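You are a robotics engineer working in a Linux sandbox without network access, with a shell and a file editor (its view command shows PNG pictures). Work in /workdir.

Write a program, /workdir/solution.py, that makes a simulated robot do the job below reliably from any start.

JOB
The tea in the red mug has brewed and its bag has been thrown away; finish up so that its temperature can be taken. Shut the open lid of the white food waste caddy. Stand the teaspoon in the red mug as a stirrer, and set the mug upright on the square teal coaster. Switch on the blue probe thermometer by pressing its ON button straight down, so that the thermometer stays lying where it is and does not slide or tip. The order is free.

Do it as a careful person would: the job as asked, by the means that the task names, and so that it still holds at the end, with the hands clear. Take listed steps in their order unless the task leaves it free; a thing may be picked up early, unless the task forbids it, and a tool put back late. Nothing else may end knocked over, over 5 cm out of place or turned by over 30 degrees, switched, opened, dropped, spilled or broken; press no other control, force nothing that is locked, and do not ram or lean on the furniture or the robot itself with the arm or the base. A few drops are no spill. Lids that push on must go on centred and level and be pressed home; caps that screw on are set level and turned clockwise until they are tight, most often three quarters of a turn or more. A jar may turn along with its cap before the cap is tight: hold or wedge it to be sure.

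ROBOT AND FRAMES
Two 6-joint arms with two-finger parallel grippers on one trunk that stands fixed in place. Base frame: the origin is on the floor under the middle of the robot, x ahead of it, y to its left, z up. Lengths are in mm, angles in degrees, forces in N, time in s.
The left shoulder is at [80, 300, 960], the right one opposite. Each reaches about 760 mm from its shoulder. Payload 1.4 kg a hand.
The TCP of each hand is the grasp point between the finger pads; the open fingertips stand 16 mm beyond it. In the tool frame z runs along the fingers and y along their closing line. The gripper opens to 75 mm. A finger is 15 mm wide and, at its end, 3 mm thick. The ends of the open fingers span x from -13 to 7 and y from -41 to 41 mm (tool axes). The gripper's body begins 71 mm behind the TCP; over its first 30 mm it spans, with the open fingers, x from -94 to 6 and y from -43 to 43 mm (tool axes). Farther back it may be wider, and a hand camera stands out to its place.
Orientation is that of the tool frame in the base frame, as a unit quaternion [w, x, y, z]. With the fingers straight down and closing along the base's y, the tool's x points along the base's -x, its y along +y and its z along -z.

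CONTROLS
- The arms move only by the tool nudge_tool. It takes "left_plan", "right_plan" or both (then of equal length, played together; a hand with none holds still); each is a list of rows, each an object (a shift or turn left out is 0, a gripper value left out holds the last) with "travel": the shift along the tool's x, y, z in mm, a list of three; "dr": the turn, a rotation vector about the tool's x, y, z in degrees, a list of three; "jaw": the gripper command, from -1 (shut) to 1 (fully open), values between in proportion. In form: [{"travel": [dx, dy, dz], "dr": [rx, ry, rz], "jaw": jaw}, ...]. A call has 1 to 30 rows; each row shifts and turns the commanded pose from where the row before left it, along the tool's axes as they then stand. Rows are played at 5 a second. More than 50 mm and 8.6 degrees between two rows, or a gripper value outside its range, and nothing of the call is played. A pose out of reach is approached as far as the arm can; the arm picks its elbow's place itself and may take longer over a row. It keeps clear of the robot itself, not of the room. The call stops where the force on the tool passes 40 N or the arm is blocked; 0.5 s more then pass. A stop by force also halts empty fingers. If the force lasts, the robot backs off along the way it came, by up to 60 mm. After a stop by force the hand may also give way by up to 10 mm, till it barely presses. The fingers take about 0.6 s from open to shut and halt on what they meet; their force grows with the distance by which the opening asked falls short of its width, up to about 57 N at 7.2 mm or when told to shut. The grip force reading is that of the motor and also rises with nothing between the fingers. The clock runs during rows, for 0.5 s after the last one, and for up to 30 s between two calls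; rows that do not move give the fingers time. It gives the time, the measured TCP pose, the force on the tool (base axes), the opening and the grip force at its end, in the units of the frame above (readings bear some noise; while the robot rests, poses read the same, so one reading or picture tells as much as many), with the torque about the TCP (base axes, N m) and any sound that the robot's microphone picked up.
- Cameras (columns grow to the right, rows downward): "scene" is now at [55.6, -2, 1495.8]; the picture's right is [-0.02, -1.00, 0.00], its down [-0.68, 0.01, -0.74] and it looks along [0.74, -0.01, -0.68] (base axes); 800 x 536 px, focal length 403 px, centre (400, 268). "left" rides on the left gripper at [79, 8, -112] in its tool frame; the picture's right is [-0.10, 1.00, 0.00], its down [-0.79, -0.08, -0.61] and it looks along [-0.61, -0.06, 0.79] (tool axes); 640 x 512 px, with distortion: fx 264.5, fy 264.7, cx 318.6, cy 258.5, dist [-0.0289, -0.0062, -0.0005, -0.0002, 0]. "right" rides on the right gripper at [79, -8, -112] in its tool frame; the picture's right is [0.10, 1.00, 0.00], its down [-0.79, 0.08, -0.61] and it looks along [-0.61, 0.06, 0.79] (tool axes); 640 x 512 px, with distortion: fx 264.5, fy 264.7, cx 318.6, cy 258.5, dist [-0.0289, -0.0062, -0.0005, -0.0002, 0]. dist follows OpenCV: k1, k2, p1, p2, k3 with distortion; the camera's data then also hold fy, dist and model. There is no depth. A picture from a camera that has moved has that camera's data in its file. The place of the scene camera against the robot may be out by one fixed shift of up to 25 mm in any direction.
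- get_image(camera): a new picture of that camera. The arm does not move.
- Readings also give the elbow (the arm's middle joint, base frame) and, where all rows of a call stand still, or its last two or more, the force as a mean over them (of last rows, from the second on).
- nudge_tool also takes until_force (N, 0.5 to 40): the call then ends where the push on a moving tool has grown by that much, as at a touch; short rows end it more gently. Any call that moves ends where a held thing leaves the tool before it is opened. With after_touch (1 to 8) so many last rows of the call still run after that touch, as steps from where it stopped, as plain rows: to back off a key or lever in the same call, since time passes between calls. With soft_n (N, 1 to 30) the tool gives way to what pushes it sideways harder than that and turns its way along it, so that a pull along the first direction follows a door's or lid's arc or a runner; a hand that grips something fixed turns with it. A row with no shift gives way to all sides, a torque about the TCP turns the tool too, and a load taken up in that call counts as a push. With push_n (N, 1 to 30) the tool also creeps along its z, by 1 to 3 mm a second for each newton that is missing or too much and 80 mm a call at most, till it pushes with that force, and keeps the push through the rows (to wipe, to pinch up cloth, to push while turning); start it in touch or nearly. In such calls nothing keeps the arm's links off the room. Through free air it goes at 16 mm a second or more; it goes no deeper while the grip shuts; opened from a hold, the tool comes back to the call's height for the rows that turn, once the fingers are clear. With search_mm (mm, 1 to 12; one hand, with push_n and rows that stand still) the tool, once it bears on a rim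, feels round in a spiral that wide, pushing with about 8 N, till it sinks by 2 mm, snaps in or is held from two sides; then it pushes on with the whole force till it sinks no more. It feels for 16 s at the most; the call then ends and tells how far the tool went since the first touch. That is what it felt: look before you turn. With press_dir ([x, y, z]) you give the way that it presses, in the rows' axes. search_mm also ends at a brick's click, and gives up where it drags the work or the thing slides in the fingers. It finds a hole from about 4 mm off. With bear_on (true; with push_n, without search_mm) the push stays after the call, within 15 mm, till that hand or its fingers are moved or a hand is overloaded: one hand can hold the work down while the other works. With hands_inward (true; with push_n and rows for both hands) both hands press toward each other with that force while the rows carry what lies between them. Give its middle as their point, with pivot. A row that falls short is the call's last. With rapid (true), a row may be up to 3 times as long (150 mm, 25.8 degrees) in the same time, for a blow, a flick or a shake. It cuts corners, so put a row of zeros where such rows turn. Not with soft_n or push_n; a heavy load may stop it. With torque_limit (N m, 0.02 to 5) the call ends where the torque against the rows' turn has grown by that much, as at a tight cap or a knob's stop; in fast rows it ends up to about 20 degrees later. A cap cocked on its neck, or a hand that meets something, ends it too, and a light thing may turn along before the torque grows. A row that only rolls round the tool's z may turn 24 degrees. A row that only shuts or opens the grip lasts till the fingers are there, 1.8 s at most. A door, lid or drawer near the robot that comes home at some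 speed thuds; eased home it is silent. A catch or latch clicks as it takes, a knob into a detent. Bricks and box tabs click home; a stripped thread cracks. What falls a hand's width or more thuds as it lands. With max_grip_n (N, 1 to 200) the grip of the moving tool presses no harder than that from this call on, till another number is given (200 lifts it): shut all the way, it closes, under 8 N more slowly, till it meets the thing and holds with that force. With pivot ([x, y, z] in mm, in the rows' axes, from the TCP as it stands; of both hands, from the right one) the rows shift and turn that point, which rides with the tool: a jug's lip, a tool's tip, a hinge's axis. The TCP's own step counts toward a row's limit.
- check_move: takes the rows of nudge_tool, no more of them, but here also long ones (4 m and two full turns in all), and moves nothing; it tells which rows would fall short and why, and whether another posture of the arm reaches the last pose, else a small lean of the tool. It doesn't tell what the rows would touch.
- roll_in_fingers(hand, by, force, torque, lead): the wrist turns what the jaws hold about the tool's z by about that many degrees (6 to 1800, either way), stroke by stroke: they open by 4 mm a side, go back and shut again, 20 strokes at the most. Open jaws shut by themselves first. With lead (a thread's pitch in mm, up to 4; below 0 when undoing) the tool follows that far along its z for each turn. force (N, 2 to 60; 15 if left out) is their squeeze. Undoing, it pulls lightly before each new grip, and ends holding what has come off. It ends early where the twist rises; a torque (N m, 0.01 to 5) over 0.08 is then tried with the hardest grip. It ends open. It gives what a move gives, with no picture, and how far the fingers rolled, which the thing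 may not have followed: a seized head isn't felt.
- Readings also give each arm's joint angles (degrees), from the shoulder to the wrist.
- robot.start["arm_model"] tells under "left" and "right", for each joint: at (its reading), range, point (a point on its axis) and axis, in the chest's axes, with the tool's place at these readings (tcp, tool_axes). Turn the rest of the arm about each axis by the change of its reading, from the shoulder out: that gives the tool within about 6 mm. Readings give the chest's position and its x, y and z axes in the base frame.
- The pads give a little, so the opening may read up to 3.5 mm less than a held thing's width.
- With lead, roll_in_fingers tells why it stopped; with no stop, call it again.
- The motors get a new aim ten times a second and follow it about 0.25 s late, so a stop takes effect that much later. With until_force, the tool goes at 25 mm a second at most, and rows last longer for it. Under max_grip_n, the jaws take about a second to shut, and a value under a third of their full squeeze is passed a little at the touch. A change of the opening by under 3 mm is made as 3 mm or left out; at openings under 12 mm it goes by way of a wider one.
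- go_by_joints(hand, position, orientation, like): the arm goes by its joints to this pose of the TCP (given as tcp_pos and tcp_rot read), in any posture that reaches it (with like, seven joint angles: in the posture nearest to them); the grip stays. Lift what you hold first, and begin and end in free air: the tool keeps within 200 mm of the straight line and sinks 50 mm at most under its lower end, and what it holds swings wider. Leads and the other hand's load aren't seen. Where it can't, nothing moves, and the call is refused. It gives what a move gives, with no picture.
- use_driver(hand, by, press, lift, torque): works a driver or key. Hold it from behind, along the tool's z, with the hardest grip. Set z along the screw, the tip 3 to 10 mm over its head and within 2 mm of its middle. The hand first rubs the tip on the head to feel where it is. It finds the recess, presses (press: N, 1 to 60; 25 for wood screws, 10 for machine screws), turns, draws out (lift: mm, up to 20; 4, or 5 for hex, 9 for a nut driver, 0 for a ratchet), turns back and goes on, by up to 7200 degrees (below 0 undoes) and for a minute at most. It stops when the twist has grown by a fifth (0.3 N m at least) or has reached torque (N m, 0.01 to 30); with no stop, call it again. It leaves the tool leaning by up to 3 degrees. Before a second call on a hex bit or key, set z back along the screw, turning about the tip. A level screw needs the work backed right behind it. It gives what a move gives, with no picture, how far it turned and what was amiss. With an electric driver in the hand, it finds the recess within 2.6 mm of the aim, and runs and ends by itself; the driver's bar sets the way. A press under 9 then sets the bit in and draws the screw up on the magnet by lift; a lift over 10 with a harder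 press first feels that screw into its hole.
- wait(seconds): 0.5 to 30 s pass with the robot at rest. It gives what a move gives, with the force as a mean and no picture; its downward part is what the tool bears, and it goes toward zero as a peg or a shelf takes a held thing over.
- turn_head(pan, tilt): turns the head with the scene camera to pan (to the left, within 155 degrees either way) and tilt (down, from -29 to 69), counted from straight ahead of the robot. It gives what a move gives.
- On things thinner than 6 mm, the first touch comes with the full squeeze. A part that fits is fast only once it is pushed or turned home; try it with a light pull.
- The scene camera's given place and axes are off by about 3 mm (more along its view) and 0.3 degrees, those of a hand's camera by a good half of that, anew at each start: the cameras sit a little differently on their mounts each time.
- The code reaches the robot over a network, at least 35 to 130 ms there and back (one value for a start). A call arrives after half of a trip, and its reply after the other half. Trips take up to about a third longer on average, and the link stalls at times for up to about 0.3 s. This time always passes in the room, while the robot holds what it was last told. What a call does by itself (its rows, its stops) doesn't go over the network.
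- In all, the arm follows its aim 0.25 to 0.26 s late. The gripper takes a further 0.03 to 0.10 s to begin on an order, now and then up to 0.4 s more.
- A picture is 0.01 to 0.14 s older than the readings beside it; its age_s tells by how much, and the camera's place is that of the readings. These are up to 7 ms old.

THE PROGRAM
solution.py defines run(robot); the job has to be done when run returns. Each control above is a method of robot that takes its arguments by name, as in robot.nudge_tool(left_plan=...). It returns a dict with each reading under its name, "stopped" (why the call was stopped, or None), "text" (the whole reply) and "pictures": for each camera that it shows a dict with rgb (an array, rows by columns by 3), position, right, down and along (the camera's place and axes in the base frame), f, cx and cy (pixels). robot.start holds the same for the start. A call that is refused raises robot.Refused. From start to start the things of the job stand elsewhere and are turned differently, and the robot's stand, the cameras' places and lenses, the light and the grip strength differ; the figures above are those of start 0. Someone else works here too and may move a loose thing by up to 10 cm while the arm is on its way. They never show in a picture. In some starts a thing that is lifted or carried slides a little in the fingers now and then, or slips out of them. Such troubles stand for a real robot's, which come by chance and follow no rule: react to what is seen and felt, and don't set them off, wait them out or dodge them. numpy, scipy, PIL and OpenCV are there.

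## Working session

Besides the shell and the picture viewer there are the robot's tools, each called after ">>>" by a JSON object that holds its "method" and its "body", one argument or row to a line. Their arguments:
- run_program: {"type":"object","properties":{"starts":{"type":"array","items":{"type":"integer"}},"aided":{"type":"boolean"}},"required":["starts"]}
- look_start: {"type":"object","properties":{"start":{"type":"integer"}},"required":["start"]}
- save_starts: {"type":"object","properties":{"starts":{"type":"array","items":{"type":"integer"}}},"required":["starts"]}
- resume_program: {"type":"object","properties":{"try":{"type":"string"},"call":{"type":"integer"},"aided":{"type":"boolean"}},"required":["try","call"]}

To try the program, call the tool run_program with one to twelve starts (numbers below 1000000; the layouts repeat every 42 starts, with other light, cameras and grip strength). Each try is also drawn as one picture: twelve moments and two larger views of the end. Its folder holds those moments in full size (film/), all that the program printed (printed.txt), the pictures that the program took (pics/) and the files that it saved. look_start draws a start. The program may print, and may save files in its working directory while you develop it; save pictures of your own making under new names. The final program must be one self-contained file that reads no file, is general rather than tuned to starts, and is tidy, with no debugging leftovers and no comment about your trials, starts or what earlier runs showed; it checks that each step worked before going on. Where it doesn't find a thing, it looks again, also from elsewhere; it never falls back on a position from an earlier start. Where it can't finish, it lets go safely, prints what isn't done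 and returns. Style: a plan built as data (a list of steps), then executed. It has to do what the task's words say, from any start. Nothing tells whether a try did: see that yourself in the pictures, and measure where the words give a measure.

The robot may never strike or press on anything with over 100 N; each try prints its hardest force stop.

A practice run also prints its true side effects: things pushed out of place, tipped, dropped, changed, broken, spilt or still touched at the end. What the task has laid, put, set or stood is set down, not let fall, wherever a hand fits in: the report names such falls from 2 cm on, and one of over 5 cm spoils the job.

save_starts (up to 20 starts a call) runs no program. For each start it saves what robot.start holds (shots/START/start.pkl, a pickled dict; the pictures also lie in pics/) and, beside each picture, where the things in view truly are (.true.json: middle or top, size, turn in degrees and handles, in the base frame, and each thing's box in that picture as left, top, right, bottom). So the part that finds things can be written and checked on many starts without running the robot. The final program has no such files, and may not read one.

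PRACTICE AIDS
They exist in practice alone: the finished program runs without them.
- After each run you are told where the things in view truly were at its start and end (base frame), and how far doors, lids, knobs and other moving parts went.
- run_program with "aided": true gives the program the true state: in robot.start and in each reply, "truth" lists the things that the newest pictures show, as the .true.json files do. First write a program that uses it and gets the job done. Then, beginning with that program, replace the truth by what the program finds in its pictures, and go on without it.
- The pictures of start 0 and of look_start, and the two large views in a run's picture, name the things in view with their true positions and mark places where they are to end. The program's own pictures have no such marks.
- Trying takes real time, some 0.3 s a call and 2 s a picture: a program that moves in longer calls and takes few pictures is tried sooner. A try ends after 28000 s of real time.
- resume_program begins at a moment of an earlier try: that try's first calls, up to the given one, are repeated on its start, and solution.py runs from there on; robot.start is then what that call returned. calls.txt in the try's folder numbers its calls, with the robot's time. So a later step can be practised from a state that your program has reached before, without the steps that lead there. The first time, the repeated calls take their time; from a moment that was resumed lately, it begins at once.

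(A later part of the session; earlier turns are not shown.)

View /tmp/m2.png

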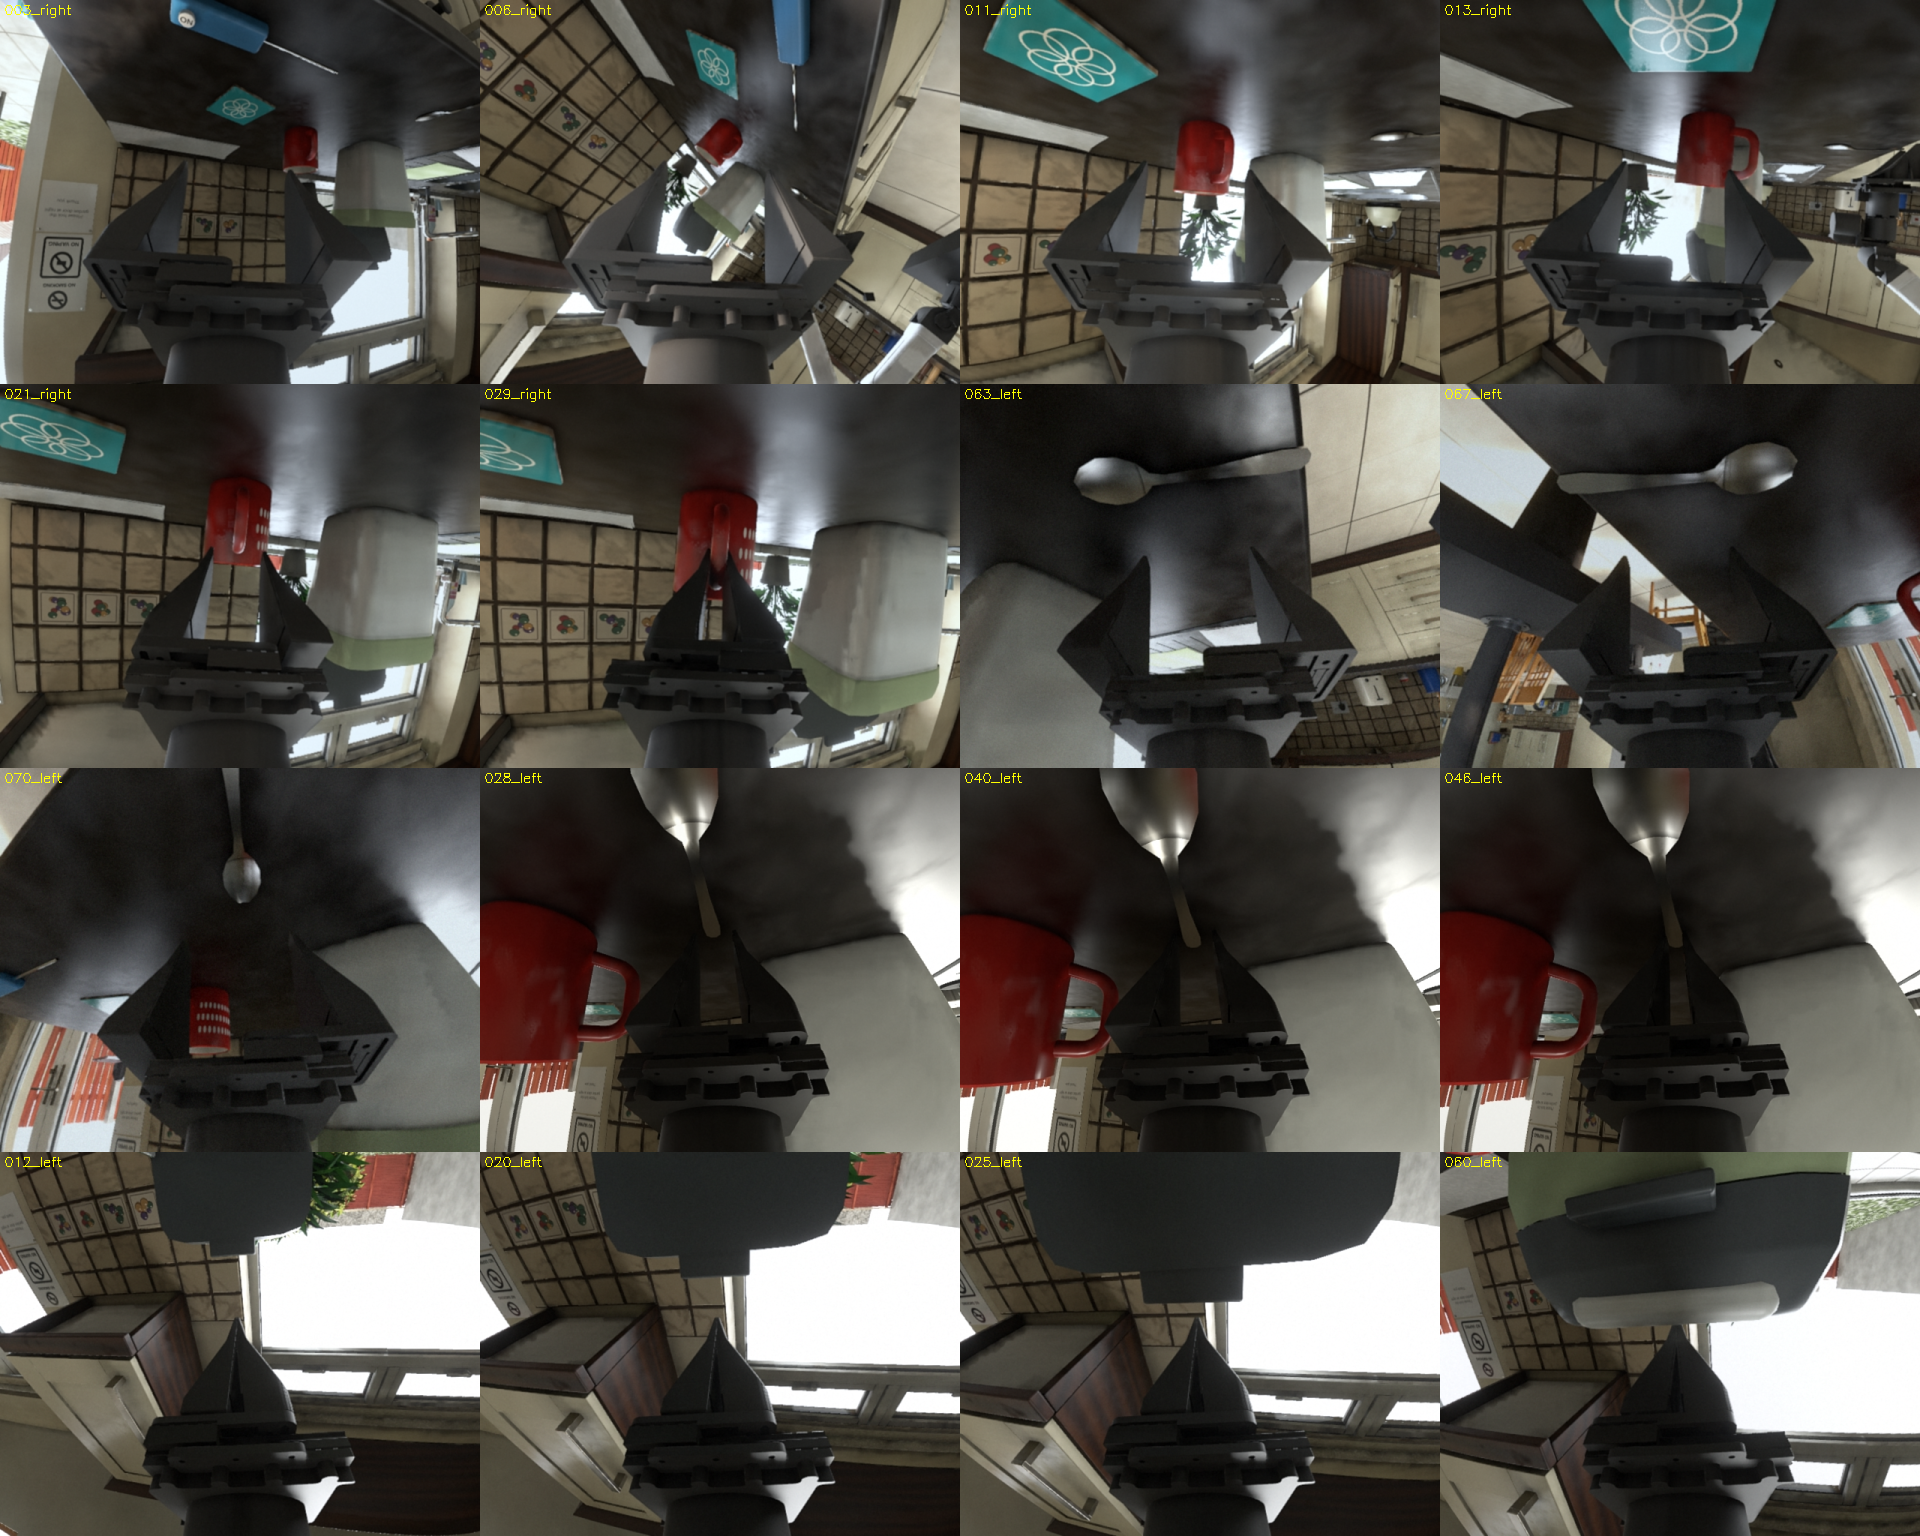

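```bash
cd /workdir && cut -c1-190 runs/008_start5/printed.txt | head -30; cut -c1-190 runs/009_start2/printed.txt | head -32; cut -c1-170 runs/010_start0/printed.txt | head -12; cat dev/t_fr.py | head -30; cat runs/004_start0/printed.txt | head -20 | cut -c1-200
```

```text
calib [-0.3  0.   0.  -0.5 -1.2  0.7] 0.13791626992803546
[-0.3  0.3  5.6] 0.9841740356958285
at grasp 27.2 [590.4 -51.5 965.4] F [2.5, 2.0, 1.4] w 36.0 0.0 bias [-0.   0.7 -0.1  0.5  0.4  0.2]  
shut 28.7 [590.4 -51.6 965.4] F [-0.6, -0.2, 2.0] w 10.6 49.7 bias [-0.1  0.6 -0.   0.3 -0.  -0.1]  
([634.0, -41.0, 946.0], -167.0, 0, [900.0, 992.0])
loaded 30.3 [591.5 -51.9 966.8] F [-6.3, -3.1, -5.5] w 10.6 49.7 bias [-0.  -1.3 -1.4 -4.3  0.5 -0.2]  
([634.0, -41.0, 946.0], -167.0, 0, [900.0, 992.0])
up 31.7 [587.7 -52.1 975.7] F [-3.5, -1.6, -8.1] w 10.6 50.5 bias [ 0.2 -2.8 -2.1 -4.9  0.8 -0.2]  
1.0295630140986767
up 34.0 [590.  -50.7 985.1] F [0.5, 0.0, -6.0] w 10.6 49.8 bias [-0.  -2.9 -2.1 -5.7  0.5  0.4]  
([634.0, -42.0, 963.0], -167.0, 1, [916.0, 1010.0])
waited 49.6 [590.6 -50.4 987.3] F [2.1, 0.8, -5.8] w 10.6 50.1 bias [-0.  -2.9 -1.7 -6.   0.4  0.3]  
([634.0, -41.0, 965.0], -167.0, 1, [919.0, 1012.0])
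side 52.0 [ 613.3 -148.2  985.6] F [5.8, 2.4, -3.0] w 10.6 49.8 bias [-0.2 -2.8 -1.4 -5.4  0.4  0.1]  
([657.0, -143.0, 965.0], -175.0, 0, [918.0, 1011.0])
back 54.4 [588.4 -53.1 989.4] F [-7.0, -3.8, -5.8] w 10.6 49.7 bias [ 0.3 -1.  -2.4 -4.8  1.2  0.4]  
([630.0, -45.0, 965.0], -167.0, 4, [915.0, 1016.0])
down 56.4 [592.7 -50.2 972.2] F [0.0, -0.7, -0.4] w 10.6 50.3 bias [ 0.2 -0.9 -0.8 -5.1  0.8  0.5]  
unloaded 57.9 [592.1 -49.8 970.4] F [0.8, -0.5, 2.7] w 10.6 50.0 bias [ 0.1  1.   0.4 -0.1  0.1  0.4]  
([635.0, -42.0, 949.0], -167.0, 3, [899.0, 999.0])
open 60.0 [592.6 -50.8 970.4] F [0.0, 0.0, 0.6] w 30.5 0.1 bias [ 0.2  1.   0.4 -0.1  0.1  0.3]  
([632.0, -41.0, 946.0], -169.0, 0, [900.0, 992.0])
calib [-0.1  0.   0.  -2.  -1.  -2.4] 0.14175016330698464
calib [-0.5  0.   0.   2.3  0.7 -0.1] 0.05511012661941139
-38.80718930338483
-28.33732856434794
calib [-0.2  0.   0.   3.  -0.7  1.4] 0.0545417783025664
alpha -28
over 45.1 [569.6  64.2 924.4] F [-9.0, 5.1, 1.0] w 26.1 0.4 bias [ 0.2  2.1 -0.8  1.  -0.5  0.2]  
down 46.5 [569.7  64.8 923.8] F [3.7, -2.3, 10.7] w 26.1 0.0 bias [ 0.1  3.3  0.1  0.2 -0.7  0.2]  
press 47.5 [570.1  64.8 923.2] F [3.6, -1.9, 10.2] w 26.1 0.0 bias [ 0.2  3.7  1.1  0.9 -0.6  0.1]  
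press 48.5 [569.9  64.8 922.8] F [-2.6, 0.2, 9.2] w 26.1 0.2 bias [ 0.1  4.2  1.   1.6 -0.7  0.1]  
[569.4  64.9 915.6]
shut 50.2 [569.5  64.  922.6] F [-6.6, 3.0, 7.5] w 11.3 52.3 bias [ 0.3  4.2  1.   1.6 -0.6  0.1]  
([527.0, 81.0, 905.0], 161.0, 1, [900.0, 910.0])
up 52.7 [571.   64.2 925.7] F [-10.1, 3.7, -2.0] w 11.3 51.7 bias [ 0.3  1.4 -1.4  1.8 -0.5 -0.1]  
([527.0, 81.0, 907.0], 162.0, 3, [900.0, 915.0])
[ 0.9 -0.  -0.5] [103.5  -0.  -45.2]
turned 58.7 [ 478.6  -22.9 1137.4] F [5.1, -3.4, -2.2] w 11.3 51.7 bias [-0.3 -0.7  0.2 -0.7  0.2 -0.1]  
([539.0, -62.0, 1061.0], 141.0, 75, [995.0, 1127.0])
40 63.3 [ 526.7  -60.7 1058.4] F [-0.6, -0.1, 2.2] w 11.3 51.8 bias [ 0.2  0.6  0.3 -0.5  0.3 -0.2]  
[ 525.9  -60.2 1058.4] ([539.0, -64.0, 996.0], 142.0, 75, [930.0, 1062.0])
5 65.8 [ 523.2  -59.7 1049.9] F [-2.8, 1.4, 9.7] w 11.3 52.5 bias [0.1 3.1 1.3 3.4 0.3 0.2]  
[ 525.9  -60.2 1023.4] ([540.0, -64.0, 991.0], 140.0, 79, [924.0, 1058.0])
-3 68.3 [ 523.3  -58.6 1048.7] F [-9.1, 7.2, 18.6] w 11.3 52.1 bias [0.  5.8 2.2 9.9 0.1 0.2]  
[ 525.9  -60.2 1015.4] ([541.0, -65.0, 993.0], 139.0, 81, [926.0, 1060.0])
-10 71.5 [ 518.3  -55.6 1057.1] F [-4.1, 3.5, 4.7] w 11.3 52.2 bias [0. 0. 0. 0. 0. 0.] stopped in row 1 (left hand): the arm was blocked (hand on something outside); the commanded pose is n
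[ 525.9  -60.2 1008.4] ([539.0, -63.0, 996.0], 139.0, 83, [929.0, 1064.0])
([546.0, -69.0, 972.0], 136.0, 78, [905.0, 1039.0])
([546.0, -69.0, 972.0], 136.0, 78, [905.0, 1039.0])
([546.0, -69.0, 972.0], 136.0, 78, [905.0, 1039.0])
calib [-0.3  0.   0.   1.9 -1.7  2.4] 0.10574354539275137
pitch 86
0.7288868448769772
touch 25.8 [ 670.1  200.3 1245.7] F [7.6, -1.0, 5.8] w 0.0 43.9 bias [ 0.2 -1.   0.5 -0.2  0.3 -0.2]  
press 26.9 [ 669.3  201.1 1243.3] F [-6.2, 1.2, -2.9] w 0.0 44.0 bias [ 0.1  0.7  0.6  4.1  0.3 -0. ]  
[ 667.7  200.8 1249.4] ((74.2, [690.0, 200.0, 1118.0]), ([660.0, 200.0, 1008.0], -90.0, 0))
8 28.3 [ 653.8  198.6 1238.9] F [-0.6, -0.1, 2.1] w 0.0 43.7 bias [-0.   0.1  1.   4.4 -0.3  0.2]  
[ 651.3  200.8 1246.1] ((66.6, [690.0, 200.0, 1118.0]), ([660.0, 200.0, 1008.0], -90.0, 0))
16 29.7 [ 635.   198.6 1230.1] F [5.1, -0.1, 4.8] w 0.0 43.6 bias [ 0.  -0.2  1.   3.2 -0.2 -0. ]  
[ 635.5  200.7 1240.4] ((56.2, [690.0, 200.0, 1118.0]), ([660.0, 200.0, 1008.0], -90.0, 0))
24 30.9 [ 619.3  198.5 1219.5] F [4.6, 0.2, 4.9] w 0.0 44.3 bias [ 0.  -0.6  1.2  1.8 -0.4  0.3]  
[ 620.8  200.6 1232.5] ((46.7, [690.0, 200.0, 1118.0]), ([660.0, 200.0, 1008.0], -90.0, 0))
exec(open('src/10_geom.py').read())
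import pickle,glob
np.set_printoptions(precision=2,suppress=True,linewidth=160)
for run in sorted(glob.glob('runs/006*')):
  log,st=pickle.load(open(run+'/log.pkl','rb'))
  for side in('right','left'):
    L=Linkage(st['arm_model'][side],np.array(st['chest position']))
    Z=[l for l in log if l[0]==side]; D=[];Tq=[];Dir=[];Mv=[];Cr=[]
    prev=None
    for _,a0,a1,m1,m,F,T in Z:
        p,R=L.pose(m)[:2]; J=[]
        for i in range(6):
            p2,R2=L.pose(m+np.eye(6)[i]*.01)[:2]; J.append(np.r_[(p2-p)/1000,np.radians(to_vector(R2@R.T))]/np.radians(.01))
        tau=-np.array(J)@np.r_[F,T]
        if prev is not None: D.append(a1-m);Tq.append(tau);Dir.append(a1-prev);Mv.append(m-prev);Cr.append(m-m1)
        prev=m
    D,Tq,Dir,Mv,Cr=map(np.array,(D,Tq,Dir,Mv,Cr))
    print(run,side,'creep',np.abs(Cr).mean(0))
    for i in range(6):
        k=np.polyfit(np.radians(D[:,i]),Tq[:,i],1); r=np.std(Tq[:,i]-np.polyval(k,np.radians(D[:,i])))
        u=Mv[:,i]>.3; d=Mv[:,i]<-.3; o=np.abs(Mv[:,i])<.12
        print(i,'kp %.0f off %.2f res %.2f'%(k[0],k[1],r),' up %.2f+-%.2f down %.2f+-%.2f'%(D[u,i].mean(),D[u,i].std(),D[d,i].mean(),D[d,i].std()),'stuck',o.sum(),(D[o,i].min().round(2),D[o,i].max().round(2)) if o.any() else '')
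right t 1.4 to [ 300. -300. 1020.] err [-2.1 -0.4 -4.3] rot [ 0.   0.4 -0.2] F [-1.4, -0.6, -3.3] w 75.0 0.1 J [-0.2, -15.4, 0.0, 109.5, 66.3, 90.0, 0.0] None
right t 2.8 to [ 430. -300. 1050.] err [-2.3  0.4  5.7] rot [-0.  -0.1  0.1] F [0.5, 0.0, 0.5] w 75.0 0.0 J [0.1, 4.6, 0.0, 84.8, 60.6, 90.1, -0.1] None
```

```bash
cd /workdir && python3 - <<'E'
import cv2,numpy as np
a=[cv2.imread(f'runs/009_start2/pics/{n}_right.png') for n in ('011','013')]
a=[cv2.rotate(x,cv2.ROTATE_180) for x in a]
b=cv2.imread('runs/010_start0/pics/074_scene.png')[100:320,150:425]; b=cv2.resize(b,(640,512),interpolation=cv2.INTER_CUBIC)
c=cv2.imread('runs/010_start0/pics/000_scene.png')[100:320,150:425]; c=cv2.resize(c,(640,512),interpolation=cv2.INTER_CUBIC)
d=[cv2.rotate(cv2.imread(f'runs/010_start0/pics/{n}_left.png'),cv2.ROTATE_180) for n in ('003','044')]
cv2.imwrite('/tmp/m3.png',np.vstack([np.hstack(a+[d[0]]),np.hstack([b,c,d[1]])]))
E
```

```text
(no output)
```

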